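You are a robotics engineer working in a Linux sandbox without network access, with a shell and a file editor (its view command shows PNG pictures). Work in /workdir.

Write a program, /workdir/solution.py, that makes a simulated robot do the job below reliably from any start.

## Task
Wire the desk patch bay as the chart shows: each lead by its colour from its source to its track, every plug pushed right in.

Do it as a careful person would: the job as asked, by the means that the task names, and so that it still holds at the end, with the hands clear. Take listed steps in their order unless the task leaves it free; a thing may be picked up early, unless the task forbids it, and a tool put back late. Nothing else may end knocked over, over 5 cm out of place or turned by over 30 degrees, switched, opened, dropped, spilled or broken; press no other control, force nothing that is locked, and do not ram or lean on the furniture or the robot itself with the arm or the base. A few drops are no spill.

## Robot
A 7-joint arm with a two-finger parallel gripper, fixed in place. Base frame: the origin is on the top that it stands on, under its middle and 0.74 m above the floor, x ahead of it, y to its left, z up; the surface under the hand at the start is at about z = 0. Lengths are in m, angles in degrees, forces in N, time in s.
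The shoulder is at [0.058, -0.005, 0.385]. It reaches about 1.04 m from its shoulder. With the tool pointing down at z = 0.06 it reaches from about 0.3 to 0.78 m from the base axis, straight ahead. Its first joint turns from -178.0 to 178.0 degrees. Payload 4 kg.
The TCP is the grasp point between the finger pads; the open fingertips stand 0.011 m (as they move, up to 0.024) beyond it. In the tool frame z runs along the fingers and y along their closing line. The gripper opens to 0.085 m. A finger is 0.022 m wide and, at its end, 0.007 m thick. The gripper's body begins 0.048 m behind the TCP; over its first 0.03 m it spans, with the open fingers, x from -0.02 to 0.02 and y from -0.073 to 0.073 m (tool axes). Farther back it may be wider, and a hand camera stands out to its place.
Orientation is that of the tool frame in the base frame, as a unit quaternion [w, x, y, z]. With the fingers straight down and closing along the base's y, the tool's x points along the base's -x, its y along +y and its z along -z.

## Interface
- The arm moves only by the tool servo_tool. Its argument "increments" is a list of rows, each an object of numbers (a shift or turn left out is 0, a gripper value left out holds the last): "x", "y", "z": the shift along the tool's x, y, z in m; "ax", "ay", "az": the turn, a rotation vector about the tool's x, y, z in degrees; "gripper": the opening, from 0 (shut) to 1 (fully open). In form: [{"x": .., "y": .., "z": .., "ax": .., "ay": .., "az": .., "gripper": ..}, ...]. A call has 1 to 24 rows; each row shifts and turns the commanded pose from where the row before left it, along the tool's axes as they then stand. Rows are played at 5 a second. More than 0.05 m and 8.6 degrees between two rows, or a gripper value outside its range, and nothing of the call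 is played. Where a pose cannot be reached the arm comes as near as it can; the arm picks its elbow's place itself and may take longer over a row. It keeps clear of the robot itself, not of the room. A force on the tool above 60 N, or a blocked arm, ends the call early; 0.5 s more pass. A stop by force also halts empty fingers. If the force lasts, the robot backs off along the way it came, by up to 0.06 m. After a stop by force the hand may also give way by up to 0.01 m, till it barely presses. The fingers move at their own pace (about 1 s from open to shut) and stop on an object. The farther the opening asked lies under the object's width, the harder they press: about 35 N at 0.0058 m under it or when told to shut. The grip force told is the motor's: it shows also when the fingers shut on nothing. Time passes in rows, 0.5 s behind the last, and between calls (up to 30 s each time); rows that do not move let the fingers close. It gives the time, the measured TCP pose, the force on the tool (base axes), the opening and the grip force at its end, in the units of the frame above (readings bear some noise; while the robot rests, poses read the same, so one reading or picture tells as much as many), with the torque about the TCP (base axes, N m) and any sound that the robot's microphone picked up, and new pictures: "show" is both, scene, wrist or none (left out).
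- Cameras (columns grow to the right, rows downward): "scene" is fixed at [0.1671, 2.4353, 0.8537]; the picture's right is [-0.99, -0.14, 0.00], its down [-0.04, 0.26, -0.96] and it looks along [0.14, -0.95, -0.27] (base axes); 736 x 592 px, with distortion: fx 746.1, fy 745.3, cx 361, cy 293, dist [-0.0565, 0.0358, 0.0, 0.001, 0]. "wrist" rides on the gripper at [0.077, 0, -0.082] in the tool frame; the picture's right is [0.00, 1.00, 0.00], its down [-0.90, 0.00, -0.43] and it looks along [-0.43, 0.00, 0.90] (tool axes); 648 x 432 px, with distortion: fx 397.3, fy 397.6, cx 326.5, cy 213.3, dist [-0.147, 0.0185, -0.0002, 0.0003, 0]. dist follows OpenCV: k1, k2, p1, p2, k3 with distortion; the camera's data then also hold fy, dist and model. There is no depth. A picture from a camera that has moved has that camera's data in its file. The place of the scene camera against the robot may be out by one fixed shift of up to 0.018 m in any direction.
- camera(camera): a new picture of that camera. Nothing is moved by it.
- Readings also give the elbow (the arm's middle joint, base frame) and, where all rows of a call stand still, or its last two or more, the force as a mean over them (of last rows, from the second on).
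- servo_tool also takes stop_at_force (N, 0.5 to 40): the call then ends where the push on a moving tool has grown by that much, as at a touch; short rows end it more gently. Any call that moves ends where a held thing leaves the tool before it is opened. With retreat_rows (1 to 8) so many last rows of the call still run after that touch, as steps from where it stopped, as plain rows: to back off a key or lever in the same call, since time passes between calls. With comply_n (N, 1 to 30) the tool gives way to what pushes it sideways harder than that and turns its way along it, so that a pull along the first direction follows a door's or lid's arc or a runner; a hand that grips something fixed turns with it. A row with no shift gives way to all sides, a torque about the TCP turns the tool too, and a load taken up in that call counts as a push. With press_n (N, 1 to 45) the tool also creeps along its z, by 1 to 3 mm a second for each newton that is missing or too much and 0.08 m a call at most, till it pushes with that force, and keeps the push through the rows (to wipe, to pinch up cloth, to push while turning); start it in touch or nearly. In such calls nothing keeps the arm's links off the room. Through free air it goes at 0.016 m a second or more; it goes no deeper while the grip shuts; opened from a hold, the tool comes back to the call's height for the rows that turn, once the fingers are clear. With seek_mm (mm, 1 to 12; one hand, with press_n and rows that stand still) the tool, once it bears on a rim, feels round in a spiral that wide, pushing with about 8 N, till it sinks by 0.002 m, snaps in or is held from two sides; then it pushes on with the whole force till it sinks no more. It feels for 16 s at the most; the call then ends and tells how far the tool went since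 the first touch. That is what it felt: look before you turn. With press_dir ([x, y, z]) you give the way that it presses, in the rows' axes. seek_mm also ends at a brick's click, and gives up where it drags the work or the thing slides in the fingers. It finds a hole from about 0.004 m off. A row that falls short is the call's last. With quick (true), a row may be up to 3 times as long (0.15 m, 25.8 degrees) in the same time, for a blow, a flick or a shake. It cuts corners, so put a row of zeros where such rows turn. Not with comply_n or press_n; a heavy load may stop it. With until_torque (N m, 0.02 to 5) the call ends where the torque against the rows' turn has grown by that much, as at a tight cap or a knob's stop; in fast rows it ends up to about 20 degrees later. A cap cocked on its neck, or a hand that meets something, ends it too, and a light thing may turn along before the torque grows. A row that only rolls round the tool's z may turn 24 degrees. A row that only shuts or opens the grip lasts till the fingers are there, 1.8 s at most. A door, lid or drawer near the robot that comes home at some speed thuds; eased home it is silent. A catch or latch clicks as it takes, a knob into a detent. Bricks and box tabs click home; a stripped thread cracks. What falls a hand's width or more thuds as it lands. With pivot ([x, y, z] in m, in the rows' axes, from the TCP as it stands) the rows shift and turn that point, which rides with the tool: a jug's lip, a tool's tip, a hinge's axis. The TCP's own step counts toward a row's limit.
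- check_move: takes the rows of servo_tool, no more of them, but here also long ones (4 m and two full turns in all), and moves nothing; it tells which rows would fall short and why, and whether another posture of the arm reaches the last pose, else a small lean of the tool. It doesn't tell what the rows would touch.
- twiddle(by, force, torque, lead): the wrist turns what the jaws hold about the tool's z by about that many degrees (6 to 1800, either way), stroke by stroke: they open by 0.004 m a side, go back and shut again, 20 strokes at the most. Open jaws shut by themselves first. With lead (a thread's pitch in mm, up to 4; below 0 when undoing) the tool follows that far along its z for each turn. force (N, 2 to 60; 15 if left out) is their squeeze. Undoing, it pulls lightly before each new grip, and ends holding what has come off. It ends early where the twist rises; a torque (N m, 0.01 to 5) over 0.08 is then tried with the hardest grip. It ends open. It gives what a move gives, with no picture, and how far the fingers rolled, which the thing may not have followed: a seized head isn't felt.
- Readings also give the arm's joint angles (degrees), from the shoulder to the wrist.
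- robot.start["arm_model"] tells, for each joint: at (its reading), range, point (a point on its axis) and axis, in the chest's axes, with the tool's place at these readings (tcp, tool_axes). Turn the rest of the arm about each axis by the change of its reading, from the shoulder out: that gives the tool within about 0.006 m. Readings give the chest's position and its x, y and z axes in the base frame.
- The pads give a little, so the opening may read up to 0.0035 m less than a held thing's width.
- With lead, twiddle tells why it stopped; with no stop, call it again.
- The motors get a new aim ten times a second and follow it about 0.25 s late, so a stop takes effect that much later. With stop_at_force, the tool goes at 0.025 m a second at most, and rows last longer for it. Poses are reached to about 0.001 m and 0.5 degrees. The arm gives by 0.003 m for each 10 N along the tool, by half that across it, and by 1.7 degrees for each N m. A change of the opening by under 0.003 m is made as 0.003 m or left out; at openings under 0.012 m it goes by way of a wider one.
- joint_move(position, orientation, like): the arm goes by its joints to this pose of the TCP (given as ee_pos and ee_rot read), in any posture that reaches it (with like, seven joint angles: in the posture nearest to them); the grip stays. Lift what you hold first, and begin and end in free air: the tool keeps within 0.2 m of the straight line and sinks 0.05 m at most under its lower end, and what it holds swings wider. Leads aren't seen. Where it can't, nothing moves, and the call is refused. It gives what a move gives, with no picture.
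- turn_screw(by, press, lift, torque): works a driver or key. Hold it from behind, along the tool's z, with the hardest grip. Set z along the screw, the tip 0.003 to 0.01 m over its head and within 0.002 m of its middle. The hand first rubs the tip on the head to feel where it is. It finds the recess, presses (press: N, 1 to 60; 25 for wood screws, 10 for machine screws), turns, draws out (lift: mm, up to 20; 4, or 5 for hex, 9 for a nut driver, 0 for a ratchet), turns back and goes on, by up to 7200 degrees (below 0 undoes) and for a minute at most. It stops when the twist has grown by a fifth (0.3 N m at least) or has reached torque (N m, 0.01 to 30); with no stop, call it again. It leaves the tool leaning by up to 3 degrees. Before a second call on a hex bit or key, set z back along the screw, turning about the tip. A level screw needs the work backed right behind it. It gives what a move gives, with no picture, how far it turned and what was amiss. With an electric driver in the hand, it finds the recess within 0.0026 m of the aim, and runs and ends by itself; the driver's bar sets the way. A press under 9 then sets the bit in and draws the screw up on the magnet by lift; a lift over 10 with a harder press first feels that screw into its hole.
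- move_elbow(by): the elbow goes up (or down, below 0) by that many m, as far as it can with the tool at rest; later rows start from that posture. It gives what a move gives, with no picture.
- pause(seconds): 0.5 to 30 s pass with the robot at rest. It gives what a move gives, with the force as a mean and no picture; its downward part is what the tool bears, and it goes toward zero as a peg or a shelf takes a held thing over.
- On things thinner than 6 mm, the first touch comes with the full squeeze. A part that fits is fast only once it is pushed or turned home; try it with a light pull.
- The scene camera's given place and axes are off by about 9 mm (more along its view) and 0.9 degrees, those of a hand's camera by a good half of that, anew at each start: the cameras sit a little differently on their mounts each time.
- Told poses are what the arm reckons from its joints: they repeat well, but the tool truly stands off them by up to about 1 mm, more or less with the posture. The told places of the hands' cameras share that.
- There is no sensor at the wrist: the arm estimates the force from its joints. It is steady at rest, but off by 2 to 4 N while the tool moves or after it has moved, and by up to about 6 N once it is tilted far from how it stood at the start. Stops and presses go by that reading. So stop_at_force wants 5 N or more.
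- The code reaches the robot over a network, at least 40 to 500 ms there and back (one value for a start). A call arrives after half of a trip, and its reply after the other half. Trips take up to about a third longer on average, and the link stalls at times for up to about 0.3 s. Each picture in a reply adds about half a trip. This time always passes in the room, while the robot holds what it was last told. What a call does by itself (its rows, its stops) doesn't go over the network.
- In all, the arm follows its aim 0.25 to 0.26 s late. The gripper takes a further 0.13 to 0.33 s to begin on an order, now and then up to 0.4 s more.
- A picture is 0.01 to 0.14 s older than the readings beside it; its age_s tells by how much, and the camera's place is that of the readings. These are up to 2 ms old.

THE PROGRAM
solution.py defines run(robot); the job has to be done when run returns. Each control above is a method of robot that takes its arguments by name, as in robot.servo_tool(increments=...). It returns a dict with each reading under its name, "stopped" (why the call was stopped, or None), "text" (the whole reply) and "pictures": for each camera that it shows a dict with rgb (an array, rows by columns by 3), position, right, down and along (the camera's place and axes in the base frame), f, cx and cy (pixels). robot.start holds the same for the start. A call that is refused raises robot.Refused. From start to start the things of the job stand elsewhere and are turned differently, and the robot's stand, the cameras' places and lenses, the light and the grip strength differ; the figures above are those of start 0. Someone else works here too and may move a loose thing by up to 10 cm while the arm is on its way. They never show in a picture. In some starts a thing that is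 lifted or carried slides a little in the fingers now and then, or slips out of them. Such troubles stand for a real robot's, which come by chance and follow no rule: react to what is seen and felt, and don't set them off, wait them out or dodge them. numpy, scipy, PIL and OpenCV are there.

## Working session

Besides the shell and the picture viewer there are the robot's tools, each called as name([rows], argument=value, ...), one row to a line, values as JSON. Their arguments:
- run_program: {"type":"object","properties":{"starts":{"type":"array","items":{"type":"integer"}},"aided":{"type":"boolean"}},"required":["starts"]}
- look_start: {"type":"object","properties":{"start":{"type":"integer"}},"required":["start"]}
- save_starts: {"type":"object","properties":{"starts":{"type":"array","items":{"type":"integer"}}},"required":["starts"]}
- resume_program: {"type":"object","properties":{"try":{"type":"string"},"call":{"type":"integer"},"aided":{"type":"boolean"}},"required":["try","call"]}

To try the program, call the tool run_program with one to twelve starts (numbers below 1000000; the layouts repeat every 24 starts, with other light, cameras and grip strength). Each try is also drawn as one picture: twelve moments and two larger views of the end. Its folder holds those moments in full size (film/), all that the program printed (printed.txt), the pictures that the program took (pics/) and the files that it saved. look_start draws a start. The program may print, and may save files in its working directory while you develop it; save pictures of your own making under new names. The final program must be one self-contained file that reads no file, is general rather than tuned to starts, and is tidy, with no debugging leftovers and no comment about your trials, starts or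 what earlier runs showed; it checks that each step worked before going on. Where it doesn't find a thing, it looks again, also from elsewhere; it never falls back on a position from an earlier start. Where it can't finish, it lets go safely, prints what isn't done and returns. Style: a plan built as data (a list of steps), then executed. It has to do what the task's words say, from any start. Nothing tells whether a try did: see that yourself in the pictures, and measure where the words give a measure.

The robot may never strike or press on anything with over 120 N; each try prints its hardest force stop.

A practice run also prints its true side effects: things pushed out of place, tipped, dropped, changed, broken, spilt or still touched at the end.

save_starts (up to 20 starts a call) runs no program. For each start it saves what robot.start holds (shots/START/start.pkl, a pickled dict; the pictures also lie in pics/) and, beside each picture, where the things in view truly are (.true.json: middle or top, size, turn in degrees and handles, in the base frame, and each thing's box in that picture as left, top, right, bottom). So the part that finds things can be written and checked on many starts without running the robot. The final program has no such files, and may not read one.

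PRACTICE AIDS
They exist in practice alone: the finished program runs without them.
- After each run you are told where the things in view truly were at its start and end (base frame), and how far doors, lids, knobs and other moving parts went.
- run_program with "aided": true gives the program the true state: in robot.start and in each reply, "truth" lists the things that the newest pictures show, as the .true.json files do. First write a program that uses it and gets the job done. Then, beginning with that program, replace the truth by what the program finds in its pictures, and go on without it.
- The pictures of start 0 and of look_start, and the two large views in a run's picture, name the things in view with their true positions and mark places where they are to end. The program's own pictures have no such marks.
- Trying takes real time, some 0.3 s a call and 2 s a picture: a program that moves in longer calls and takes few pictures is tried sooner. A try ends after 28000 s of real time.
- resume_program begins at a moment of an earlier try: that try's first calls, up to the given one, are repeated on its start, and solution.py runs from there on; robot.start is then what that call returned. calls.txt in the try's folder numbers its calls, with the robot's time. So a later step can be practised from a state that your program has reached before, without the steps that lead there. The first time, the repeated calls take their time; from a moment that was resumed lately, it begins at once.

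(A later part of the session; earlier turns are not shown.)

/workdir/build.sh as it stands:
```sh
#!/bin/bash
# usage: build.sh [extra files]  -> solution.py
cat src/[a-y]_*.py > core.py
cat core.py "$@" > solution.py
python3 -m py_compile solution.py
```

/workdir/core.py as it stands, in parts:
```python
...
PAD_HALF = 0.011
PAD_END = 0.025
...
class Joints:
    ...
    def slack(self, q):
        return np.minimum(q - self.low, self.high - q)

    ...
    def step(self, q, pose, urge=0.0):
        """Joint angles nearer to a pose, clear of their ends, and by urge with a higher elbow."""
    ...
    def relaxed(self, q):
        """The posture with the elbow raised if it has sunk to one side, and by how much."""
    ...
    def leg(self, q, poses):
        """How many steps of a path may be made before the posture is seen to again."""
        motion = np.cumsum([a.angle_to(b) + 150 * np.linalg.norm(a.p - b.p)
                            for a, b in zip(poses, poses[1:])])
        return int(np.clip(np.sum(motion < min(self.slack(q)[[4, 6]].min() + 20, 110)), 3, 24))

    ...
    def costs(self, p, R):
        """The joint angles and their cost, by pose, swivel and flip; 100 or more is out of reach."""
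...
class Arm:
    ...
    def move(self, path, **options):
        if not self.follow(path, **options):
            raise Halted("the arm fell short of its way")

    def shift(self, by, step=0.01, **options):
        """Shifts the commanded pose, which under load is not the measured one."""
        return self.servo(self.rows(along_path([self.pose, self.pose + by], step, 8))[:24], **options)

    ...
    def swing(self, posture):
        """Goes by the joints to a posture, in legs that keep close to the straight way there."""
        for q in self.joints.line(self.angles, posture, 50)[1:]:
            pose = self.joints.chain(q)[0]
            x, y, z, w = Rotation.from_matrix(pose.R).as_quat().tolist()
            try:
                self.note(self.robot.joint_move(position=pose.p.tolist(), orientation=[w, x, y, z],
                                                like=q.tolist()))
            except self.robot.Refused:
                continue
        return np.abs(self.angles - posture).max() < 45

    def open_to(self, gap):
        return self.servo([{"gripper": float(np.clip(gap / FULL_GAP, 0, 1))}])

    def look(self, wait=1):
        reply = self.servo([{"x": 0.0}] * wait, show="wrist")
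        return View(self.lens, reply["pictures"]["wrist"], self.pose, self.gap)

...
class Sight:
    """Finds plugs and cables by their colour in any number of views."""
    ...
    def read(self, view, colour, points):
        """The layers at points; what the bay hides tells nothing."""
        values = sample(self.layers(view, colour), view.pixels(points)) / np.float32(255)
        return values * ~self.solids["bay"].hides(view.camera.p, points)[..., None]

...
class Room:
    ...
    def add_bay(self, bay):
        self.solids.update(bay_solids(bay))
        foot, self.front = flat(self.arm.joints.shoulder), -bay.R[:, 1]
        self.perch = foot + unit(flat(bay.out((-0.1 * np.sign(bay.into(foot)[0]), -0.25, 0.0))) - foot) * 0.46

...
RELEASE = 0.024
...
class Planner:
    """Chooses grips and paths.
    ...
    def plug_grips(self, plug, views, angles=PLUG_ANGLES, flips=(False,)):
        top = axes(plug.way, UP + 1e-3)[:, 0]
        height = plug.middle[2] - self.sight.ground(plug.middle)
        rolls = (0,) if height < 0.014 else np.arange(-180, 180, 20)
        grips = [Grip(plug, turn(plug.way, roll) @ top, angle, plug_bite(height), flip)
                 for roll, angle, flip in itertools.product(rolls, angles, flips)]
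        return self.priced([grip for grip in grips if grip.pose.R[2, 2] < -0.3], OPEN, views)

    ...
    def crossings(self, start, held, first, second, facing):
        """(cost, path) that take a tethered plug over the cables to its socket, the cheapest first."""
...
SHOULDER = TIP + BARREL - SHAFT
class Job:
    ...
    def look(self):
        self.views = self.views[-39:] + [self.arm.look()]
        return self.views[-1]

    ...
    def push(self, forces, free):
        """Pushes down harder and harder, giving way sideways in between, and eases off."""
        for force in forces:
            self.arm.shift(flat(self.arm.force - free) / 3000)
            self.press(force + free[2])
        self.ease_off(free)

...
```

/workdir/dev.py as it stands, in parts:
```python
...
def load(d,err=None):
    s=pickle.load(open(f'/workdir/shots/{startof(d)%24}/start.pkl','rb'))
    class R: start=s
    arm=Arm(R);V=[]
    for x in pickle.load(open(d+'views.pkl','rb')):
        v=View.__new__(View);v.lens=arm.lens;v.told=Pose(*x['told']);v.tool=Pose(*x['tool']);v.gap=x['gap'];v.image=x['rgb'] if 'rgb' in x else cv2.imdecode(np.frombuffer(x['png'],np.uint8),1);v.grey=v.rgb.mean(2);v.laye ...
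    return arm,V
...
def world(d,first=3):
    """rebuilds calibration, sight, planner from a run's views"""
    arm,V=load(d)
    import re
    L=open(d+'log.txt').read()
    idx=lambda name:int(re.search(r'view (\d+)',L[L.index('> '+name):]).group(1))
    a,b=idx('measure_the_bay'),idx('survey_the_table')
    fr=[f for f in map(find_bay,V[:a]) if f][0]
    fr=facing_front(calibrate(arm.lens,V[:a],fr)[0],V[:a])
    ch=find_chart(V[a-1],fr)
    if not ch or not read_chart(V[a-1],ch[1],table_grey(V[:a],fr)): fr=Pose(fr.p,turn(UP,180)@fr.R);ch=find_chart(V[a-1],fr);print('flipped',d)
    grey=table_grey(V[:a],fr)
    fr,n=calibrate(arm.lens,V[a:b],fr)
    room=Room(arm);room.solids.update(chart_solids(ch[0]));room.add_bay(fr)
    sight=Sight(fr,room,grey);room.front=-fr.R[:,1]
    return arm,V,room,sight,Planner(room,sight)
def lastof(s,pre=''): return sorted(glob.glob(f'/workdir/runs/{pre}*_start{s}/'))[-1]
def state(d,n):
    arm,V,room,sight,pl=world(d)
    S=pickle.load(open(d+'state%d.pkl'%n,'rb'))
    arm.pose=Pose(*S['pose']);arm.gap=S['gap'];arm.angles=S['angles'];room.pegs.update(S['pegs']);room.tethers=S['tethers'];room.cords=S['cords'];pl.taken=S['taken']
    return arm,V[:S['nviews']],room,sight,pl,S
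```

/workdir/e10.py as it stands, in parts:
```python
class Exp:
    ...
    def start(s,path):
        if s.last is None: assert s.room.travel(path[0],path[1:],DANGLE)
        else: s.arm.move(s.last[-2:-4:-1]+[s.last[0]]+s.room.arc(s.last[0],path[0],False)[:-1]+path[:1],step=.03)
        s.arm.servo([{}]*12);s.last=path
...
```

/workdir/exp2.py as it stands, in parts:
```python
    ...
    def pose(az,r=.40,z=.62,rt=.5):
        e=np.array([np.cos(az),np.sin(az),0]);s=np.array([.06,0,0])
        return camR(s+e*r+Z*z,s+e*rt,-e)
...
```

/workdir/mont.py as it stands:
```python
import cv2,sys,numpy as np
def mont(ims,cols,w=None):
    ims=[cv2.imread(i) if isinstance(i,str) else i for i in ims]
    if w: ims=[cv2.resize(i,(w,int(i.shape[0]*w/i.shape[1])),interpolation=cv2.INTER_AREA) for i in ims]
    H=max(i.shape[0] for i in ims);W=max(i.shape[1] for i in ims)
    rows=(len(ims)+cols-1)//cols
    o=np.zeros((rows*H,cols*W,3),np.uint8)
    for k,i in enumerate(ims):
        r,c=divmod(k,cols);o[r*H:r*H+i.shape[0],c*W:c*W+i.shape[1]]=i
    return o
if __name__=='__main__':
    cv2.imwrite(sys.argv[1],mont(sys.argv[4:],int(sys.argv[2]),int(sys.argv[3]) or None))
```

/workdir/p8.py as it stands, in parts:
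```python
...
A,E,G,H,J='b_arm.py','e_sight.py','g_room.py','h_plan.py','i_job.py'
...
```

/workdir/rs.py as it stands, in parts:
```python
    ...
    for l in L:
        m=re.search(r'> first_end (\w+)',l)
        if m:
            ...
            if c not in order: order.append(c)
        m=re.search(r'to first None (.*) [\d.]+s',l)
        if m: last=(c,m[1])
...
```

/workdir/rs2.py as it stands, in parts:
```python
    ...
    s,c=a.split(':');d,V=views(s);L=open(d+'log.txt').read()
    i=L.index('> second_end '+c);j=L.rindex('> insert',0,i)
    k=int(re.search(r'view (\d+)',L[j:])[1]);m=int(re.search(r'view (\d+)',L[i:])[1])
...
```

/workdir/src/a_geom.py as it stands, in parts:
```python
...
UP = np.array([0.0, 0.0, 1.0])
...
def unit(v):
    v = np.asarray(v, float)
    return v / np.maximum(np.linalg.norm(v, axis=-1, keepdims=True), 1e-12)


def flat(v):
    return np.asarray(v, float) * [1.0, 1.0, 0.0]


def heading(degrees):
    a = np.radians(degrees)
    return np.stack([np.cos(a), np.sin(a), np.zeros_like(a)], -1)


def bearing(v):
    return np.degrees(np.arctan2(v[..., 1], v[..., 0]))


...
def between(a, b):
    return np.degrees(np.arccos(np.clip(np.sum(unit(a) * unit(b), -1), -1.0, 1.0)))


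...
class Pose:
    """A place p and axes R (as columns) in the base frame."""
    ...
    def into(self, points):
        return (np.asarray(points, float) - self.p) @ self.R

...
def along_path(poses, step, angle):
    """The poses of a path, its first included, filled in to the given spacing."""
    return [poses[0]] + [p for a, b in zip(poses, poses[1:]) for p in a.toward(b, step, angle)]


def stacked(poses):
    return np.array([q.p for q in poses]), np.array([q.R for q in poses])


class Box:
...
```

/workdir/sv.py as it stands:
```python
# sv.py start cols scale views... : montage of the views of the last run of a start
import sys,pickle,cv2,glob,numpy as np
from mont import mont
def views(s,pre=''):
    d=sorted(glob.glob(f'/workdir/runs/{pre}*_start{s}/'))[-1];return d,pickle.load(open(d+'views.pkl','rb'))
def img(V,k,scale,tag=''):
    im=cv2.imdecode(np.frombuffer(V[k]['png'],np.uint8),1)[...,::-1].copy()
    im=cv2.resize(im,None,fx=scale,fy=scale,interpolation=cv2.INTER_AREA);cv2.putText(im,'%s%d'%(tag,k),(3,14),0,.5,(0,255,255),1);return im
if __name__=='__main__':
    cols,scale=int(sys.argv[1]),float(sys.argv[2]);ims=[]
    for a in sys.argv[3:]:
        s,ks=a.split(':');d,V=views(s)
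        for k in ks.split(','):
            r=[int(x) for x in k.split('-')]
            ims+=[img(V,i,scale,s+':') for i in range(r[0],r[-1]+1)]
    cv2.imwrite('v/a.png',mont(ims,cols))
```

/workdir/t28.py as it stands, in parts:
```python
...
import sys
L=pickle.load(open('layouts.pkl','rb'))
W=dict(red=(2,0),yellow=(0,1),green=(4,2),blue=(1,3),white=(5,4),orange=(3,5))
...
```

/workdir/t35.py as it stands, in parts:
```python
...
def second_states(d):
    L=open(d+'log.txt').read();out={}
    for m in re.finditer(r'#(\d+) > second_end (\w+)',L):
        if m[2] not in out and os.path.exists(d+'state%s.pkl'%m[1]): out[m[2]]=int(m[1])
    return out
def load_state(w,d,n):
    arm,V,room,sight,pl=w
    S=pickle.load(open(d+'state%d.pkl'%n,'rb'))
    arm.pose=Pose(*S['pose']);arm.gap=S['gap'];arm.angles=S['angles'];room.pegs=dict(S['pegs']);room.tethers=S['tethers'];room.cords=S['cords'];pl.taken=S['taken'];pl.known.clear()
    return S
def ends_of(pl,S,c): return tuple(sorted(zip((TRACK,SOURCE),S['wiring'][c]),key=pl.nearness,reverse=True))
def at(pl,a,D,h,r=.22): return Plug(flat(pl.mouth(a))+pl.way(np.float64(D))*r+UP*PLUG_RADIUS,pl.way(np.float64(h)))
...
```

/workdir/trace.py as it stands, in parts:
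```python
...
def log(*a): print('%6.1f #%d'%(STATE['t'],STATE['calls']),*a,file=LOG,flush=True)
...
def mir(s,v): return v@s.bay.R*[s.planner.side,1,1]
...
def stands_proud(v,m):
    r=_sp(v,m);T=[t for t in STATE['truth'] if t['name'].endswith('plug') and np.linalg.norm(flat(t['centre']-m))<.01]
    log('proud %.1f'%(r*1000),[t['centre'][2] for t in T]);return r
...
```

View /workdir/v/a.png

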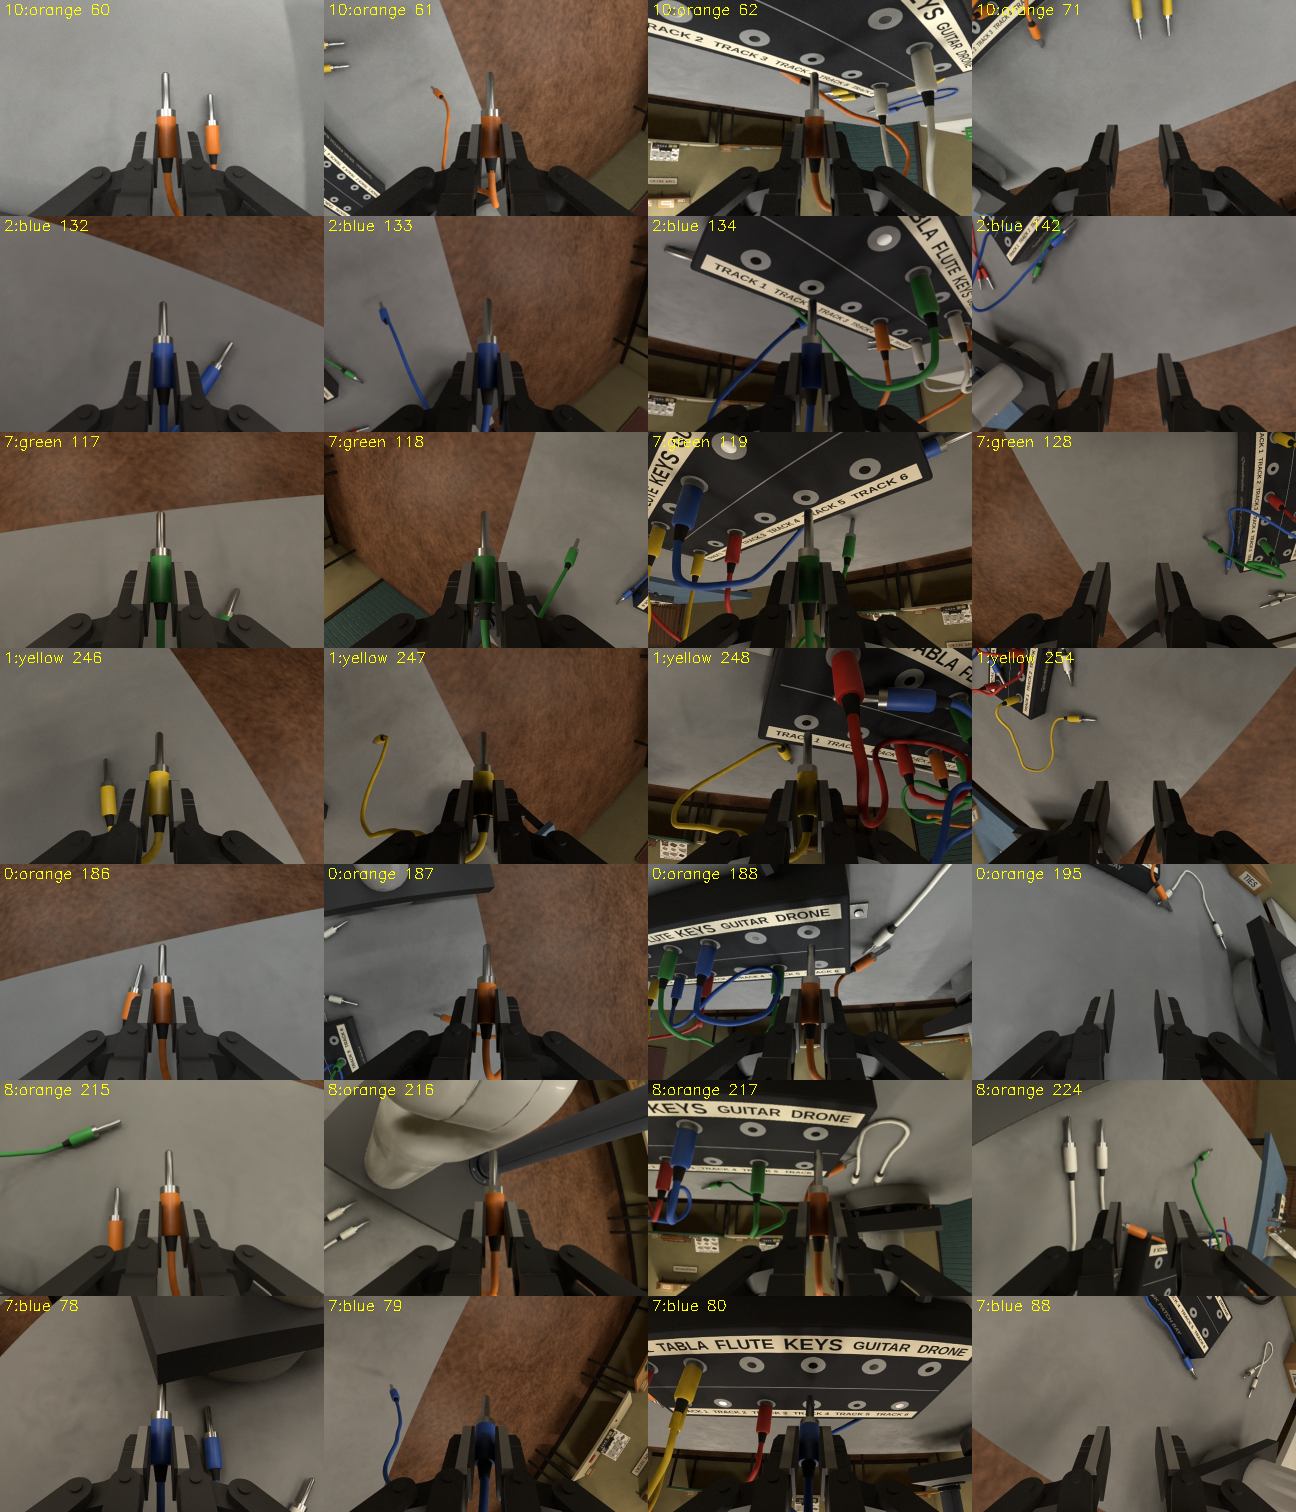

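```bash
cd /workdir; cat > rs3.py <<'E'
from dev import *
import sys,re
from sv import views
L=pickle.load(open('layouts.pkl','rb'))
def pdir(t):
    s=np.sin(np.radians(t['tilt']));return heading(np.float64(t['yaw']-90))*s-UP*np.cos(np.radians(t['tilt']))
out=[]
for s in sys.argv[1:]:
    d,V=views(s,'035');T=open(d+'log.txt').read();bay=Pose(*L[int(s)]['bay']);side=np.sign(bay.into(np.zeros(3))[0]);mir=lambda v:np.asarray(v)@bay.R*[side,1,1]
    cs=list(dict.fromkeys(re.findall(r'> first_end (\w+)',T)))
    for n,c in zip(['S1','T2','S3','T4','S5','T5'],cs):
        if '> second_end '+c not in T: continue
        i=T.index('> second_end '+c);j=T.rindex('> insert',0,i);k=int(re.search(r'view (\d+)',T[j:])[1])-1
        res=re.search(r'found \w+ .*? h(\d+)\) (r\d+ D\d+)',T[i:]);plan=re.search(r'\(([^)]*)\)',T[T.rindex('to first',0,i):])[1]
        v=V[k];p,R=v['tool'];P=[t for t in v['truth'] if t['name']==c+' plug'];o=[t for t in P if np.linalg.norm(t['centre']-p)>.06];m=[t for t in P if t not in o]
        line='%s %2s %6s plan %s ->%s h%s |'%(n,s,c,plan,res[2],res[1])
        if m: w=mir(pdir(m[0]));line+=' held t%d toward%d y%d'%(m[0]['tilt'],bearing(-w)%360,bearing(mir(R[:,1]))%180)
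        if o: w=mir(pdir(o[0]));q=mir(o[0]['centre']-flat(bay.p));line+=' | dangle t%d u%d at %s'%(o[0]['tilt'],bearing(w)%360,np.int32(q*1000))
        out.append(line)
print('\n'.join(sorted(out,key=lambda l:(l[0],l[1]))))
E
python3 rs3.py 0 1 2 7 8 10
```

```text
S1  0 yellow plan 1.8, 275, 260, 126 ->r209 D249 h289 | held t47 toward179 y90 | dangle t31 u96 at [-103 -219   72]
S1  1  white plan 1.8, 265, 245, 127 ->r133 D303 h350 | held t43 toward171 y81 | dangle t5 u202 at [-153 -261   85]
S1  2  white plan 1.9, 275, 260, 126 ->r219 D273 h302 | held t44 toward179 y90 | dangle t8 u176 at [-104 -269   69]
S1  7 yellow plan 1.7, 275, 260, 128 ->r192 D281 h318 | held t44 toward182 y90 | dangle t10 u173 at [-109 -263   76]
S1  8 yellow plan 2.6, 275, 255, 126 ->r185 D284 h320 | held t44 toward204 y115 | dangle t7 u184 at [-129 -282   77]
S1 10  white plan 1.8, 265, 250, 127 ->r183 D279 h317 | held t44 toward168 y80 | dangle t6 u168 at [-158 -254   71]
S3  0   blue plan 10.7, 285, 270, 126 ->r206 D299 h271 | held t45 toward336 y126 | dangle t8 u144 at [  68 -289  106]
S3  1  green plan 15.8, 285, 265, 127 ->r186 D300 h335 | held t46 toward189 y99 | dangle t6 u197 at [  41 -275   72]
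S3  2  green plan 15.8, 285, 265, 126 ->r179 D309 h347 | held t65 toward178 y88 | dangle t2 u181 at [  37 -248   49]
S3  7   blue plan 11.4, 285, 270, 129 ->r172 D319 h356 | held t39 toward214 y125 | dangle t7 u227 at [  33 -304   87]
S3  8   blue plan 7.6, 285, 270, 126 ->r192 D318 h345 | held t63 toward178 y86 | dangle t6 u214 at [  64 -292   54]
S3 10  green plan 3.2, 275, 260, 128 ->r200 D278 h310 | held t45 toward204 y115 | dangle t5 u193 at [ -15 -278   68]
S5  0 orange plan 14.7, 275, 260, 127 ->r120 D295 h352 |
S5  1    red plan 15.2, 275, 260, 128 ->r218 D282 h305 | held t54 toward175 y85 | dangle t13 u184 at [ 100 -310   60]
S5  2    red plan 12.8, 285, 270, 129 ->r127 D270 h237 | held t72 toward352 y81 | dangle t8 u69 at [ 148 -264   69]
S5  7 orange plan 5.5, 275, 260, 126 ->r163 D317 h345 | held t47 toward207 y115 | dangle t6 u239 at [ 106 -296   91]
S5  8 orange plan 10.9, 285, 280, 127 ->r118 D293 h341 | held t83 toward161 y71
S5 10    red plan 3.5, 285, 270, 129 ->r212 D285 h313 | held t63 toward179 y88 | dangle t8 u188 at [ 140 -287   53]
T2  0    red plan 13.8, 245, 230, 126 ->r225 D228 h197 | held t46 toward11 y101 | dangle t8 u13 at [ -40 -301   72]
T2  1 orange plan 3.2, 255, 245, 128 ->r222 D254 h229 |
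T2  2 orange plan 5.8, 245, 230, 127 ->r204 D223 h174 |
T2  7    red plan 6.4, 245, 230, 126 ->r212 D216 h184 | held t45 toward12 y102 | dangle t9 u9 at [ -37 -307   75]
T2  8    red plan 4.5, 255, 230, 127 ->r213 D222 h194 | held t44 toward21 y110 | dangle t10 u24 at [   4 -307   75]
T2 10 orange plan 6.8, 245, 230, 125 ->r65 D252 h311 | | dangle t4 u326 at [ -62 -322   85]
T4  0  green plan 10.0, 265, 210, 162 ->r235 D241 h220 | held t44 toward31 y121 | dangle t12 u31 at [ 138 -297   76]
T4  1   blue plan 5.3, 265, 240, 126 ->r227 D267 h244 | held t45 toward32 y121 | dangle t14 u37 at [ 130 -291   73]
T4  2   blue plan 2.4, 245, 230, 128 ->r82 D234 h166 | held t48 toward11 y102 | dangle t10 u101 at [  -8 -260   89]
T4  7  green plan 1.6, 245, 230, 127 ->r92 D264 h324 | held t46 toward12 y101 | dangle t8 u67 at [  13 -263  178]
T4  8  green plan 2.6, 245, 210, 126 ->r206 D229 h200 | held t44 toward191 y100 | dangle t23 u194 at [  22 -290   78]
T4 10   blue plan 2.0, 245, 225, 126 ->r236 D242 h214 | held t45 toward10 y101 | dangle t13 u15 at [  45 -298   73]
T5  0  white plan 7.8, 255, 240, 127 ->r245 D258 h244 | held t49 toward21 y111 | dangle t6 u15 at [ 135 -304   68]
T5  1 yellow plan 2.3, 255, 250, 128 ->r114 D267 h243 | held t45 toward22 y112 | dangle t28 u163 at [  62 -268   94]
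T5  2 yellow plan 7.3, 245, 205, 125 ->r235 D243 h229 | held t44 toward12 y101 | dangle t10 u17 at [  62 -307   74]
T5  7  white plan 18.4, 245, 205, 122 ->r159 D196 h176 | held t47 toward181 y91 | dangle t10 u194 at [  43 -289  168]
T5  8  white plan 17.3, 255, 265, 162 ->r235 D251 h227 | held t44 toward21 y110 | dangle t6 u13 at [ 128 -307   73]
T5 10 yellow plan 3.1, 245, 200, 126 ->r235 D230 h214 | held t44 toward11 y101 | dangle t8 u20 at [  89 -296   79]
```

```bash
cd /workdir; ./ev.sh 10 2 8 | cut -c1-260 | grep -v "^#[0-9]* sec.*can't be \(reached\|gripped\)\]$" | head -70; grep -n "proud [34]" -B1 runs/035_start10/log.txt runs/035_start1/log.txt | grep view | head
```

```text
== runs/035_start10/log.txt
#55 fir white: fetch [#82 the white lead is not where it was]
#86 fir white: fetch J J J J J J J J J p0.2 J J J J J
#217 sec white: r183D279h317 p0.0
#275 fir orange: p20.0 p11.8 p0.0
#356 sec orange: r65D252h311 p0.2 J J J
#421 fir green: p0.6
#485 sec green: r200D278h310 p0.0
#541 fir blue: fetch J [#631 there is no way to the blue lead's first socket]
#646 fir blue: J J J J p10.0 p0.0
#715 sec blue: r236D242h214 seek p10.8 p4.4 p4.2
#785 men blue: [#785 there is no way to the blue plug]
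#796 fir red: J J J J J J J p2.4 p0.2
#875 sec red: r212D285h313 p0.0
#931 fir yellow: fetch p0.0
#1032 sec yellow: r235D230h214 straighten r243D254h245 p-0.2
== runs/035_start2/log.txt
#49 fir white: fetch [#75 the white lead is not where it was]
#79 fir white: fetch J J J J J J J J J p-0.4 J J J J J
#204 sec white: r219D273h302 seek p1.0 p0.4
#273 fir orange: fetch p0.2
#375 sec orange: r204D223h174 p18.8 p0.8
#438 fir green: J J J p10.4 p0.4
#577 fir blue: fetch p11.4 p0.6
#693 sec blue: r82D234h166 [#707 the fingers shut to 3.7 mm]
#771 fir red: fetch fetch J J p11.4 p0.4
#932 sec red: r132D274h242 straighten [#942 the red lead is not where it was]
#946 sec red: r152D241h216 [#960 the fingers came down on something]
#964 sec red: r147D244h212 straighten r140D259h258 straighten J J J J [#1017 the fingers came down on something]
#1021 sec red: r146D258h236 J J J J [#1041 the red lead is not where it was]
#1045 sec red: r133D249h206 straighten [#1068 the fingers shut to 0.0 mm]
#1105 fir yellow: fetch seek p10.2 p0.2
#1261 sec yellow: r237D224h203 STOP#1328(the arm was blocked; the commanded pose) [#1328 a move was stopped: stopped in row 2: the arm was blocked; the command]
#1337 sec yellow: J J J r234D226h203 J J J STOP#1366(the arm was blocked; the commanded pose) [#1366 a move was stopped: stopped in row 4: the arm was blocked; the command]
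#1375 sec yellow: J J J r222D219h236 seek p11.4 p0.2
#1571 sec red: r157D262h234 seek p0.2
== runs/035_start8/log.txt
#48 fir yellow: p10.2 p-0.2
#128 sec yellow: r185D284h320 straighten r220D274h302 p0.4
#204 fir red: fetch p-0.2
#307 sec red: r213D222h194 p18.2 p0.2
#375 fir blue: J J J J J J J J J J J p11.0 p-0.2
#482 sec blue: r190D319h344 straighten r223D286h305 seek p10.4 p0.4
#568 fir green: fetch J [#661 there is no way to the green lead's first socket]
#677 fir green: fetch J J J J fetch p7.0 p-0.4
#1127 fir orange: J J J J J p0.6
#1228 sec orange: J J J J r109D288h346 [#1265 the arm fell short of its way]
#1271 sec orange: r120D276h326 J J J J p0.2 J J
#1339 fir white: J J J p20.2 p-0.2
#1460 sec white: r247D245h223 straighten [#1471 the white lead is not where it was]
#1631 sec white: r239D245h220 straighten [#1642 the white lead is not where it was]
runs/035_start10/log.txt-398-1236.4 #762 view 143 [0.51 0.42 0.12]
runs/035_start10/log.txt-402-1251.6 #774 view 144 [0.51 0.42 0.12]
runs/035_start1/log.txt-626-1940.7 #1175 view 216 [ 0.43 -0.2   0.09]
runs/035_start1/log.txt-630-1955.0 #1185 view 217 [ 0.44 -0.2   0.11]
runs/035_start1/log.txt-634-1969.8 #1196 view 218 [ 0.44 -0.2   0.11]
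runs/035_start1/log.txt-640-1993.6 #1214 view 219 [ 0.43 -0.2   0.09]
runs/035_start1/log.txt-644-2014.8 #1227 view 220 [ 0.45 -0.2   0.11]
runs/035_start1/log.txt-648-2034.0 #1239 view 221 [ 0.44 -0.2   0.11]
```

```bash
cd /workdir; python3 sv.py 3 0.7 10:141,143,144 1:214,216,221; sed -n 388,406p runs/035_start10/log.txt | cut -c1-150; sed -n 618,656p runs/035_start1/log.txt | cut -c1-150
```

```text
1197.3 #737 in hand Plug([-0.0028  0.0004  0.0247] [0.71 0.01 0.71] 3.69) 0.0128 err [-0.1 -0.9 -0.2] tilt 0/2
1201.6 #741 STOP stopped in row 4: the force on the tool changed by as much as was aske [0.496, 0.3116, 0.1063] [-0.2, -2.5, 3.0]
1210.3 #742 STOP stopped in row 10: it sank and bears again, or is held from two sides; [0.4947, 0.3104, 0.092] [-0.2, -1.6, -0.1]
1210.3 #742 pressed (10,) [0.4947 0.3104 0.092 ] [-0.2 -1.6 -0.1] 0.0128
1213.9 #744 pressed (np.float64(15.3),) [0.495  0.3108 0.0904] [-2.4 -3.1 15.4] 0.0128
1217.3 #746 pressed (np.float64(24.3),) [0.4951 0.3108 0.0888] [-2.2 -3.1 23.3] 0.0128
1221.2 #750 view 142 [0.5  0.43 0.1 ]
1221.2 #750 proud 10.8 [0.062]
1228.3 #755 pressed (np.float64(19.2),) [0.4962 0.3038 0.1159] [-3.6 -5.3 18.7] 0.0068
1231.7 #757 pressed (np.float64(31.2),) [0.496  0.3043 0.1089] [-4.1 -2.8 30.7] 0.0068
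1236.4 #762 view 143 [0.51 0.42 0.12]
1236.4 #762 proud 4.4 [0.056]
1243.3 #767 pressed (np.float64(27.0),) [0.4964 0.3038 0.1101] [-5.7 -4.  26.6] 0.0068
1246.8 #769 pressed (np.float64(44.0),) [0.4962 0.3051 0.1066] [-8.5 -4.6 45.1] 0.0072
1251.6 #774 view 144 [0.51 0.42 0.12]
1251.6 #774 proud 4.2 [0.056]
1258.4 #779 pressed (np.float64(32.3),) [0.4961 0.3039 0.1087] [-10.4  -4.   32.3] 0.0072
1259.2 #781 REFUSED servo_tool 46.3 is not a number from 1 to 45
1259.2 #781 > put_down 
1910.7 #1155 checked Plug([ 0.339  -0.1598  0.0073] [-0.99 -0.13 -0.04] 0.93) err [ 1.1  2.6 -1.2] tilt 87/82
1916.6 #1160 view 214 [ 0.34 -0.15  0.18]
1916.6 #1160 in hand Plug([0.     0.0009 0.0231] [ 0.71 -0.01  0.7 ] 4.05) 0.0141 err [ 0.2  0.7 -0.2] tilt 78/78
1925.8 #1163 > insert [0, 2] [0.904 0.428 0.   ] 
1926.6 #1164 view 215 [ 0.43 -0.2   0.12]
1926.6 #1164 in hand Plug([-0.0006  0.001   0.0231] [ 0.71 -0.01  0.7 ] 3.85) 0.0136 err [-0.3  1.5  1.1] tilt 0/1
1934.3 #1170 pressed (np.float64(15.6),) [ 0.5328 -0.1611  0.0909] [-1.9  1.  15.6] 0.0136
1937.8 #1172 pressed (np.float64(24.6),) [ 0.5323 -0.1614  0.0838] [-1.8  3.1 24.4] 0.0136
1940.7 #1175 view 216 [ 0.43 -0.2   0.09]
1940.7 #1175 proud 4.4 [0.056]
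1947.8 #1180 pressed (np.float64(19.2),) [ 0.539  -0.1582  0.1111] [-2.8  2.  17.6] 0.0068
1951.3 #1182 pressed (np.float64(31.2),) [ 0.539  -0.1585  0.1102] [-3.4  2.1 32. ] 0.0068
1955.0 #1185 view 217 [ 0.44 -0.2   0.11]
1955.0 #1185 proud 4.0 [0.056]
1961.8 #1190 pressed (np.float64(27.8),) [ 0.5395 -0.1578  0.1108] [-1.7 -0.3 27.7] 0.0068
1965.2 #1192 pressed (np.float64(44.8),) [ 0.5386 -0.1585  0.1053] [-6.7 -0.7 44.6] 0.0079
1969.8 #1196 view 218 [ 0.44 -0.2   0.11]
1969.8 #1196 proud 4.4 [0.056]
1976.6 #1201 pressed (np.float64(32.0),) [ 0.5398 -0.1578  0.1107] [-5.3  0.6 33.2] 0.0073
1977.4 #1203 REFUSED servo_tool 46.0 is not a number from 1 to 45
1977.4 #1203 > put_down 
1983.5 #1207 > mend red 
1993.6 #1214 view 219 [ 0.43 -0.2   0.09]
1993.6 #1214 proud 4.8 [0.056]
2005.0 #1219 pressed (np.float64(12.2),) [ 0.5436 -0.1548  0.1076] [ 3.   2.5 10.9] 0.0068
2008.5 #1221 pressed (np.float64(24.2),) [ 0.5486 -0.1535  0.0997] [ 2.5  3.1 23.9] 0.0073
2014.8 #1227 view 220 [ 0.45 -0.2   0.11]
2014.8 #1227 proud 4.6 [0.056]
2025.9 #1232 pressed (np.float64(26.2),) [ 0.5416 -0.1571  0.1057] [ 0.   3.5 26. ] 0.0079
2029.3 #1234 pressed (np.float64(43.2),) [ 0.5423 -0.1569  0.104 ] [-4.1  2.3 42.4] 0.0079
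2034.0 #1239 view 221 [ 0.44 -0.2   0.11]
2034.0 #1239 proud 4.0 [0.055]
2040.8 #1244 pressed (np.float64(30.7),) [ 0.5394 -0.1573  0.108 ] [-4.1  0.2 30.3] 0.0079
2043.8 #1246 STOP stopped in row 8: the force on the tool passed its limit at 88 N (the  [0.5399, -0.1572, 0.1042] [-1.2, 1.7, 2.7]
2043.8 #1246 pressed (np.float64(44.7),) [ 0.5399 -0.1572  0.1042] [-1.2  1.7  2.7] 0.0077
2045.8 #1248 view 222 [ 0.44 -0.2   0.1 ]
2045.8 #1248 proud 0.0 [0.052]
2050.2 #1252 > make_room yellow 
2056.6 #1256 view 223 [ 0.3  -0.43  0.45]
```

View /workdir/v/a.png

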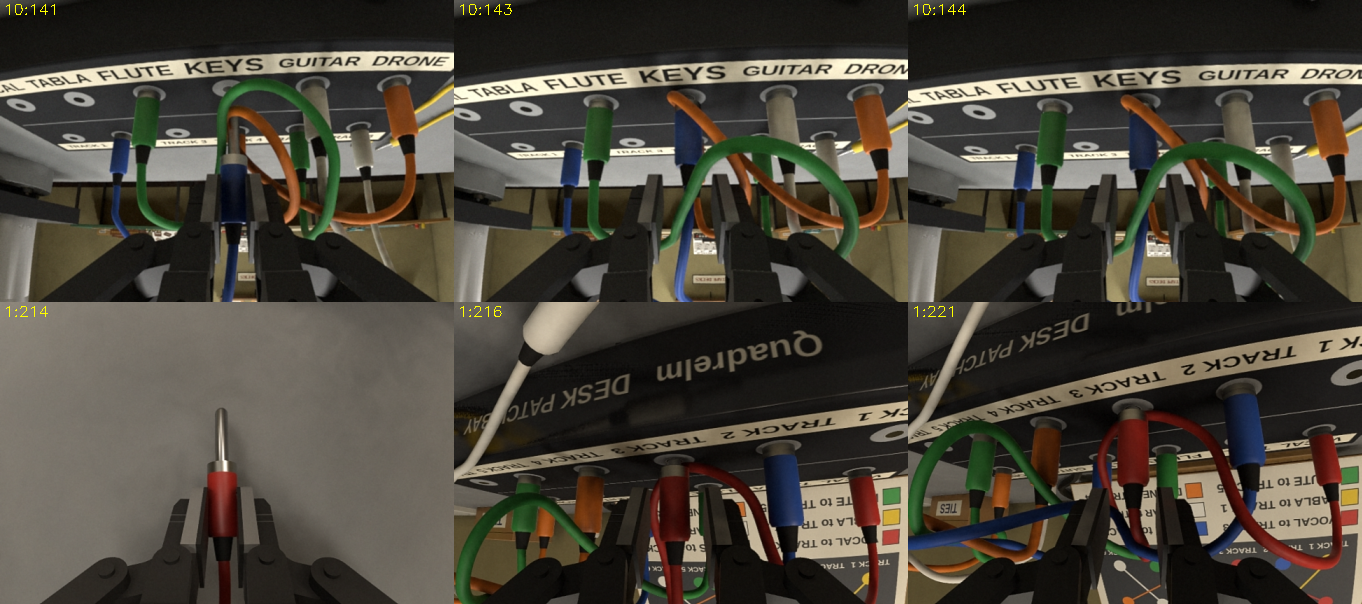

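```bash
cd /workdir; cat > mkres.py <<'E'
# mkres.py start state_no -> res_data.py : embeds a job's state for resume_program
from dev import *
import sys,base64,zlib
s,n=sys.argv[1:3];d=lastof(s,sys.argv[3] if len(sys.argv)>3 else '');arm,V,room,sight,pl,S=state(d,int(n))
st=pickle.load(open(f'shots/{int(s)%24}/start.pkl','rb'))
D=dict(S=S,model={k:st[k] for k in ('arm_model','chest position')},err=(arm.lens.error.p,arm.lens.error.R),bay=(sight.bay.p,sight.bay.R),grey=sight.grey,
  solids={k:(b.middle-b.half,b.middle+b.half,b.pose.p,b.pose.R) for k,b in room.solids.items()})
open('res_data.py','w').write('''
import base64,zlib
RES=pickle.loads(zlib.decompress(base64.b64decode(%r)))
def resumed(robot):
    robot.start={**robot.servo_tool(increments=[{}],show='wrist'),**RES['model']} if 'arm_model' not in robot.start or not robot.start.get('pictures') else robot.start
    job=Job(robot);S=RES['S'];job.arm.lens.error=Pose(*RES['err']);job.bay=Pose(*RES['bay']);room=job.room
    room.solids.update({k:Box(a,b,Pose(p,R)) for k,(a,b,p,R) in RES['solids'].items()});room.add_bay(job.bay)
    room.pegs.update(S['pegs']);room.cords.update(S['cords']);room.tethers.update(S['tethers']);job.wiring=S['wiring']
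    job.sight=Sight(job.bay,room,RES['grey']);job.planner=Planner(room,job.sight);job.planner.taken=S['taken']
    return job
'''%base64.b64encode(zlib.compress(pickle.dumps(D))))
E
cat > e11.py <<'E'

def _run(robot):
    job=resumed(robot);arm=job.arm
    sock=min(job.room.pegs,key=lambda k:np.linalg.norm(flat(job.room.pegs[k][0]-arm.pose.p)));mouth=job.room.pegs[sock][0];R=arm.pose.R
    corner=np.array([PAD_HALF,0,PAD_END]);foot=Pose(mouth-R@corner,R);ahead=unit(flat(R[:,2]));back=arm.pose
    log('mouth',mouth,arm.pose.p,'tilt',between(R[:,2],-UP))
    for way,gap in ((ahead,.016),(-ahead,.016),(0*ahead,.04)):
        arm.open_to(.016)
        arm.move([foot+(UP*.01-way*.004)],step=.01);arm.move([foot+(UP*.01-way*.004)])
        arm.shift(UP*-.0095,.003,stop_at_force=6);log('down',(arm.pose.p-foot.p)*1000,arm.force)
        job.look()
        arm.shift(way*.025+1e-6,.004);log('scraped',(arm.pose.p-foot.p)*1000,arm.force)
        arm.open_to(gap);job.look()
        arm.shift(UP*.012);arm.open_to(RELEASE);arm.move([back],step=.01)
        proud=stands_proud(job.look(),mouth)
        above = Pose(mouth + UP * (SHOULDER + proud + 0.003) - R @ corner, R)
        arm.move([above], step=0.01);arm.move([above]);arm.open_to(0.0);job.push((18,28),arm.force);arm.open_to(RELEASE);arm.move([back],step=.01)
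        if stands_proud(job.look(),mouth)<.001: break
E
ls runs/035_start10/state7* runs/035_start1/state1[12]*; python3 mkres.py 10 785 && ./build.sh trace.py res_data.py e11.py; grep -n "^ *76[0-3]\b" runs/035_start10/calls.txt | cut -c1-150
```

```text
runs/035_start1/state1138.pkl
runs/035_start10/state715.pkl
runs/035_start10/state785.pkl
runs/035_start10/state789.pkl
760:760 1273.8 s servo_tool
761:761 1274.8 s servo_tool
762:762 1275.8 s servo_tool
763:763 1276.3 s check_move
```

```bash
cd /workdir; grep -n " 1236\.[0-9] s" runs/035_start10/calls.txt; grep -n " 1955\.[0-9] s" runs/035_start1/calls.txt; head -3 runs/035_start10/calls.txt; cat runs/035_start10/printed.txt | head -5; ls runs/035_start10 | head -30 | tr '\n' ' '
```

```text
732:732 1236.4 s servo_tool
1182:1182 1955.0 s servo_tool
1 1.6 s servo_tool
2 1.7 s check_move
3 4.2 s servo_tool
Not done: push the blue plugs home: there is no way to the blue plug
Not done: push the blue plugs home: there is no way to the blue plug
calls.txt cords.pkl film film.png log.txt pics printed.txt solution.py state1032.pkl state1105.pkl state1109.pkl state1113.pkl state1117.pkl state217.pkl state272.pkl state356.pkl state418.pkl state485.pkl state538.pkl state631.pkl state715.pkl state785.pkl state789.pkl state82.pkl state875.pkl state928.pkl tracks.pkl views.pkl 
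```

resume_program(try="035_start10", call=732, aided=true)

```text
start 10: the program ran to its end; ended at 1297 s after 48 calls; force stops 1, the hardest at 61 N; side effects: none; picture: runs/036_start10/film.png
truly, at the start (base frame, m): red patch lead middle [0.128, 0.365, 0.006]; red plug middle [0.131, 0.245, 0.007], turned 10.0 degrees; red plug middle [0.172, 0.257, 0.006], turned 12.0 degrees; yellow patch lead middle [0.719, 0.197, 0.003]; yellow plug middle [0.654, 0.098, 0.006], turned -22.0 degrees; yellow plug middle [0.696, 0.082, 0.006], turned -22.0 degrees; green patch lead middle [0.087, 0.395, 0.003]; green plug middle [0.05, 0.284, 0.006], turned -29.0 degrees; blue patch lead middle [0.851, 0.184, 0.003]; blue plug middle [0.847, 0.065, 0.006], turned 13.0 degrees; blue plug middle [0.89, 0.075, 0.006], turned 13.0 degrees; white patch lead middle [0.792, 0.276, 0.003]; white plug middle [0.768, 0.161, 0.006], turned 0.0 degrees; white plug middle [0.813, 0.16, 0.006], turned 0.0 degrees; orange patch lead middle [0.292, 0.191, 0.003]; orange plug middle [0.304, 0.081, 0.006], turned 5.0 degrees
truly, at the end (base frame, m): red patch lead middle [0.12, 0.364, 0.003]; red plug middle [0.13, 0.247, 0.007], turned 16.0 degrees; red plug middle [0.171, 0.257, 0.007], turned 16.0 degrees; yellow patch lead middle [0.715, 0.199, 0.003]; yellow plug middle [0.654, 0.099, 0.007], turned -20.0 degrees; yellow plug middle [0.696, 0.082, 0.007], turned -19.0 degrees; green patch lead middle [0.468, 0.2, 0.059]; green plug middle [0.446, 0.292, 0.052], turned -169.0 degrees; green plug middle [0.362, 0.091, 0.007], turned -45.0 degrees; blue patch lead middle [0.488, 0.209, 0.072]; blue plug middle [0.578, 0.308, 0.052], turned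 -82.0 degrees; blue plug middle [0.567, 0.142, 0.007], turned -113.0 degrees; white patch lead middle [0.583, 0.263, 0.165]; white plug middle [0.542, 0.292, 0.052], turned -158.0 degrees; white plug middle [0.59, 0.228, 0.055], turned 45.0 degrees; orange patch lead middle [0.291, 0.191, 0.003]
```

```bash
cd /workdir; cat > t36.py <<'E'
from t35 import *
def track(J,q,path):
    poses=along_path(path,.03,7);out=[]
    while len(poses)>1:
        q=J.relaxed(q)[0];count=J.leg(q,poses)
        for k,pose in enumerate(poses[1:count+1]):
            q,miss=J.step(J.step(q,pose)[0],pose);out.append(np.int32(q))
            if miss>.04 or J.slack(q).min()<3 or q[3]<19: return out,len(poses)-k,miss
        poses=poses[count:]
    return out,0,0
for s,c,D in (('0','green',240),('7','white',235)):
    d=lastof(s,'035');w=world(d);arm,V,room,sight,pl=w;J=arm.joints
    S=load_state(w,d,second_states(d)[c]);a,b=ends_of(pl,S,c);p=at(pl,a,D,D-22)
    for g in pl.plug_grips(p,())[:6:3]:
        C=pl.crossings(g.pose,g.held,a,b,pl.way(270.));print(s,c,g.angle,round(g.cost,1),len(C))
        path=[g.before,g.pose,*C[0][1]]
        q,cost=J.costs(*stacked(path[:1]))
        for f in (0,1):
            k=cost[0,:,f].argmin()
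            if cost[0,k,f]>100: continue
            o,left,miss=track(J,q[0,k,f],path);print(' left',left,round(miss,3),*[x.tolist() for x in o[::max(len(o)//4,1)]+o[-1:]])
E
python3 t36.py
```

```text
0 green 55 0.7 8
 left 29 0.001 [-37, 56, -22, 129, -146, 23, -148] [-37, 57, -22, 128, -146, 22, -148] [-29, 39, -27, 117, -154, -19, -156] [-25, 35, -24, 105, -159, -43, -162] [-25, 34, -18, 99, -165, -48, -173] [-25, 34, -18, 99, -165, -48, -173]
 left 39 0.062 [-19, 53, 1, 130, 55, -37, 3] [-18, 56, 1, 128, 52, -39, 5] [-16, 60, 2, 126, 50, -41, 7] [-18, 56, 1, 128, 52, -39, 5] [-19, 53, 0, 129, 55, -36, 3] [-19, 47, -2, 127, 62, -24, -6] [-25, 43, -14, 124, 77, -9, -23] [-25, 43, -14, 124, 77, -9, -23]
0 green 40 1.0 8
 left 39 0.024 [-39, 65, -8, 132, -123, 50, -155] [-37, 72, -9, 127, -127, 51, -151] [-40, 65, -11, 131, -124, 47, -154] [-36, 52, -15, 131, -127, 28, -165] [-39, 44, -29, 126, -127, 1, -174] [-39, 44, -29, 126, -127, 1, -174]
 left 39 0.063 [-32, 64, 0, 132, 58, -57, 19] [-30, 71, 0, 128, 55, -58, 21] [-32, 64, 0, 131, 58, -56, 18] [-26, 50, -1, 131, 60, -37, 3] [-29, 41, -14, 126, 83, -11, -27] [-29, 41, -14, 126, 83, -11, -27]
7 white 30 3.5 8
 left 28 0.003 [3, 80, -8, 138, -128, 70, -138] [4, 78, -9, 137, -129, 69, -140] [13, 43, -17, 138, -142, 25, -163] [12, 31, -35, 118, -152, -31, -168] [14, 28, -31, 108, -160, -47, -172]
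 left 34 0.056 [11, 79, 0, 138, 53, -78, 34] [13, 84, -2, 132, 50, -78, 34] [11, 77, -1, 137, 52, -77, 33] [18, 59, -1, 141, 45, -58, 21] [22, 41, -4, 138, 48, -30, 3] [19, 35, -13, 134, 56, -14, -9]
7 white 55 8.5 8
 left 26 0.001 [23, 54, -11, 136, -152, 37, -156] [23, 59, -11, 134, -153, 39, -154] [21, 41, -18, 130, -154, 8, -162] [19, 31, -27, 117, -158, -30, -162] [19, 27, -25, 108, -164, -47, -168] [18, 26, -21, 105, -167, -49, -175]
 left 34 0.047 [32, 53, 0, 136, 37, -43, 10] [33, 57, 1, 134, 36, -45, 11] [34, 61, 1, 132, 34, -47, 12] [33, 57, 1, 134, 36, -44, 11] [32, 54, 0, 135, 38, -42, 9] [31, 46, -2, 133, 42, -28, 2] [27, 40, -10, 131, 49, -12, -6] [27, 40, -10, 131, 49, -12, -6]
```

```bash
cd /workdir; python3 sv.py 4 0.5 7:113-116 2:128-131 10:56-59 1:242-245; cat > t37.py <<'E'
from dev import *
import re,sys
# hand attitude during the carry of first plugs
for s in sys.argv[1:]:
    d=lastof(s,'035');T=pickle.load(open(d+'tracks.pkl','rb'));V=pickle.load(open(d+'views.pkl','rb'));L=open(d+'log.txt').read()
    cs=list(dict.fromkeys(re.findall(r'> first_end (\w+)',L)))
    for c in cs:
        if '> second_end '+c not in L: continue
        i=L.index('> second_end '+c);j=L.rindex('> insert',0,i);k=int(re.search(r'view (\d+)',L[j:])[1])
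        res=re.search(r'found \w+ .*? h(\d+)\) (r\d+ D\d+)',L[i:])[2]
        a,b=V[k-2]['tool'][0],V[k-1]['tool'][0]
        ia=[n for n,t in enumerate(T) if np.linalg.norm(t[1][0][0]-a)<.002][-1];ib=[n for n,t in enumerate(T) if np.linalg.norm(t[1][0][0]-b)<.002 and n>ia][0]
        P=along_path([Pose(*p) for t in T[ia:ib] for p in t[1]],.03,8);way=np.array([.64,0,.77])
        el=[round(np.degrees(np.arcsin(-(p.R@way)[2]))) for p in P];yaw=np.unwrap(np.radians([bearing(p.R[:,1]) for p in P]));z=np.array([p.p[2] for p in P]);n=np.argmax(z>.3)
        roll=[round(np.degrees(np.arcsin(p.R[2,1]))) for p in P]
        print(s,'%6s'%c,res,'boot el max',max(el),'roll',min(roll),max(roll),'yaw low',round(np.degrees(yaw[n]-yaw[0])),'all',round(np.degrees(yaw[-1]-yaw[0])),'J' if 'joint_move' in L[L.index('view %d '%(k-2)):j] else '')
E
python3 t37.py 0 1 2 7 8 10
```

```text
0 yellow r209 D249 boot el max 51 roll 0 30 yaw low -1 all 137 J
0    red r225 D228 boot el max 51 roll -30 0 yaw low 0 all -72 
0   blue r206 D299 boot el max 53 roll 0 38 yaw low 0 all -60 
0  green r235 D241 boot el max 54 roll -30 0 yaw low 0 all -47 
0 orange r120 D295 boot el max 50 roll 0 20 yaw low -2 all 92 J
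0  white r245 D258 boot el max 52 roll -30 5 yaw low -2 all -47 J
1  white r133 D303 boot el max 50 roll -30 0 yaw low 1 all -137 J
1 orange r222 D254 boot el max 50 roll 0 27 yaw low 0 all 52 
1  green r186 D300 boot el max 55 roll -30 2 yaw low -1 all -80 J
1   blue r227 D267 boot el max 53 roll 0 29 yaw low 0 all 5 
1    red r218 D282 boot el max 66 roll -29 0 yaw low 2 all -81 
1 yellow r114 D267 boot el max 50 roll -1 30 yaw low 1 all -1 J
2  white r219 D273 boot el max 51 roll -30 0 yaw low 1 all -139 J
2 orange r204 D223 boot el max 51 roll 0 30 yaw low 0 all 25 
2  green r179 D309 boot el max 54 roll -33 4 yaw low -1 all -51 J
2   blue r82 D234 boot el max 51 roll 0 31 yaw low 0 all 53 
2    red r127 D270 boot el max 66 roll -34 5 yaw low -2 all 99 J
2 yellow r235 D243 boot el max 53 roll 0 30 yaw low 0 all 13 
7 yellow r192 D281 boot el max 52 roll 0 30 yaw low -2 all 80 J
7    red r212 D216 boot el max 51 roll -30 3 yaw low -1 all -22 J
7   blue r172 D319 boot el max 54 roll -3 39 yaw low 1 all 97 J
7  green r92 D264 boot el max 51 roll -30 0 yaw low 0 all -70 
7 orange r163 D317 boot el max 53 roll 0 50 yaw low -1 all -234 J
7  white r159 D196 boot el max 57 roll -29 58 yaw low -1 all -64 J
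8 yellow r185 D284 boot el max 57 roll -1 38 yaw low 0 all 111 
8    red r213 D222 boot el max 51 roll -29 0 yaw low 0 all -44 
8   blue r192 D318 boot el max 55 roll -3 34 yaw low 1 all 82 J
8  green r206 D229 boot el max 54 roll -29 0 yaw low 0 all -93 
8 orange r118 D293 boot el max 66 roll 0 48 yaw low -1 all 60 J
8  white r235 D251 boot el max 55 roll -30 3 yaw low -1 all -81 J
10  white r183 D279 boot el max 51 roll -30 0 yaw low 1 all -131 J
10 orange r65 D252 boot el max 51 roll -15 29 yaw low 4 all 69 
10  green r200 D278 boot el max 55 roll -39 2 yaw low -1 all -89 
10   blue r236 D242 boot el max 50 roll 0 30 yaw low 0 all 24 
10    red r212 D285 boot el max 55 roll -33 1 yaw low 1 all -104 J
10 yellow r235 D230 boot el max 53 roll 0 30 yaw low 0 all 60 Traceback (most recent call last):
  File "/workdir/sv.py", line 15, in <module>
    ims+=[img(V,i,scale,s+':') for i in range(r[0],r[-1]+1)]
          ~~~^^^^^^^^^^^^^^^^^
  File "/workdir/sv.py", line 7, in img
    im=cv2.imdecode(np.frombuffer(V[k]['png'],np.uint8),1)[...,::-1].copy()
                                  ~^^^
IndexError: list index out of range
```

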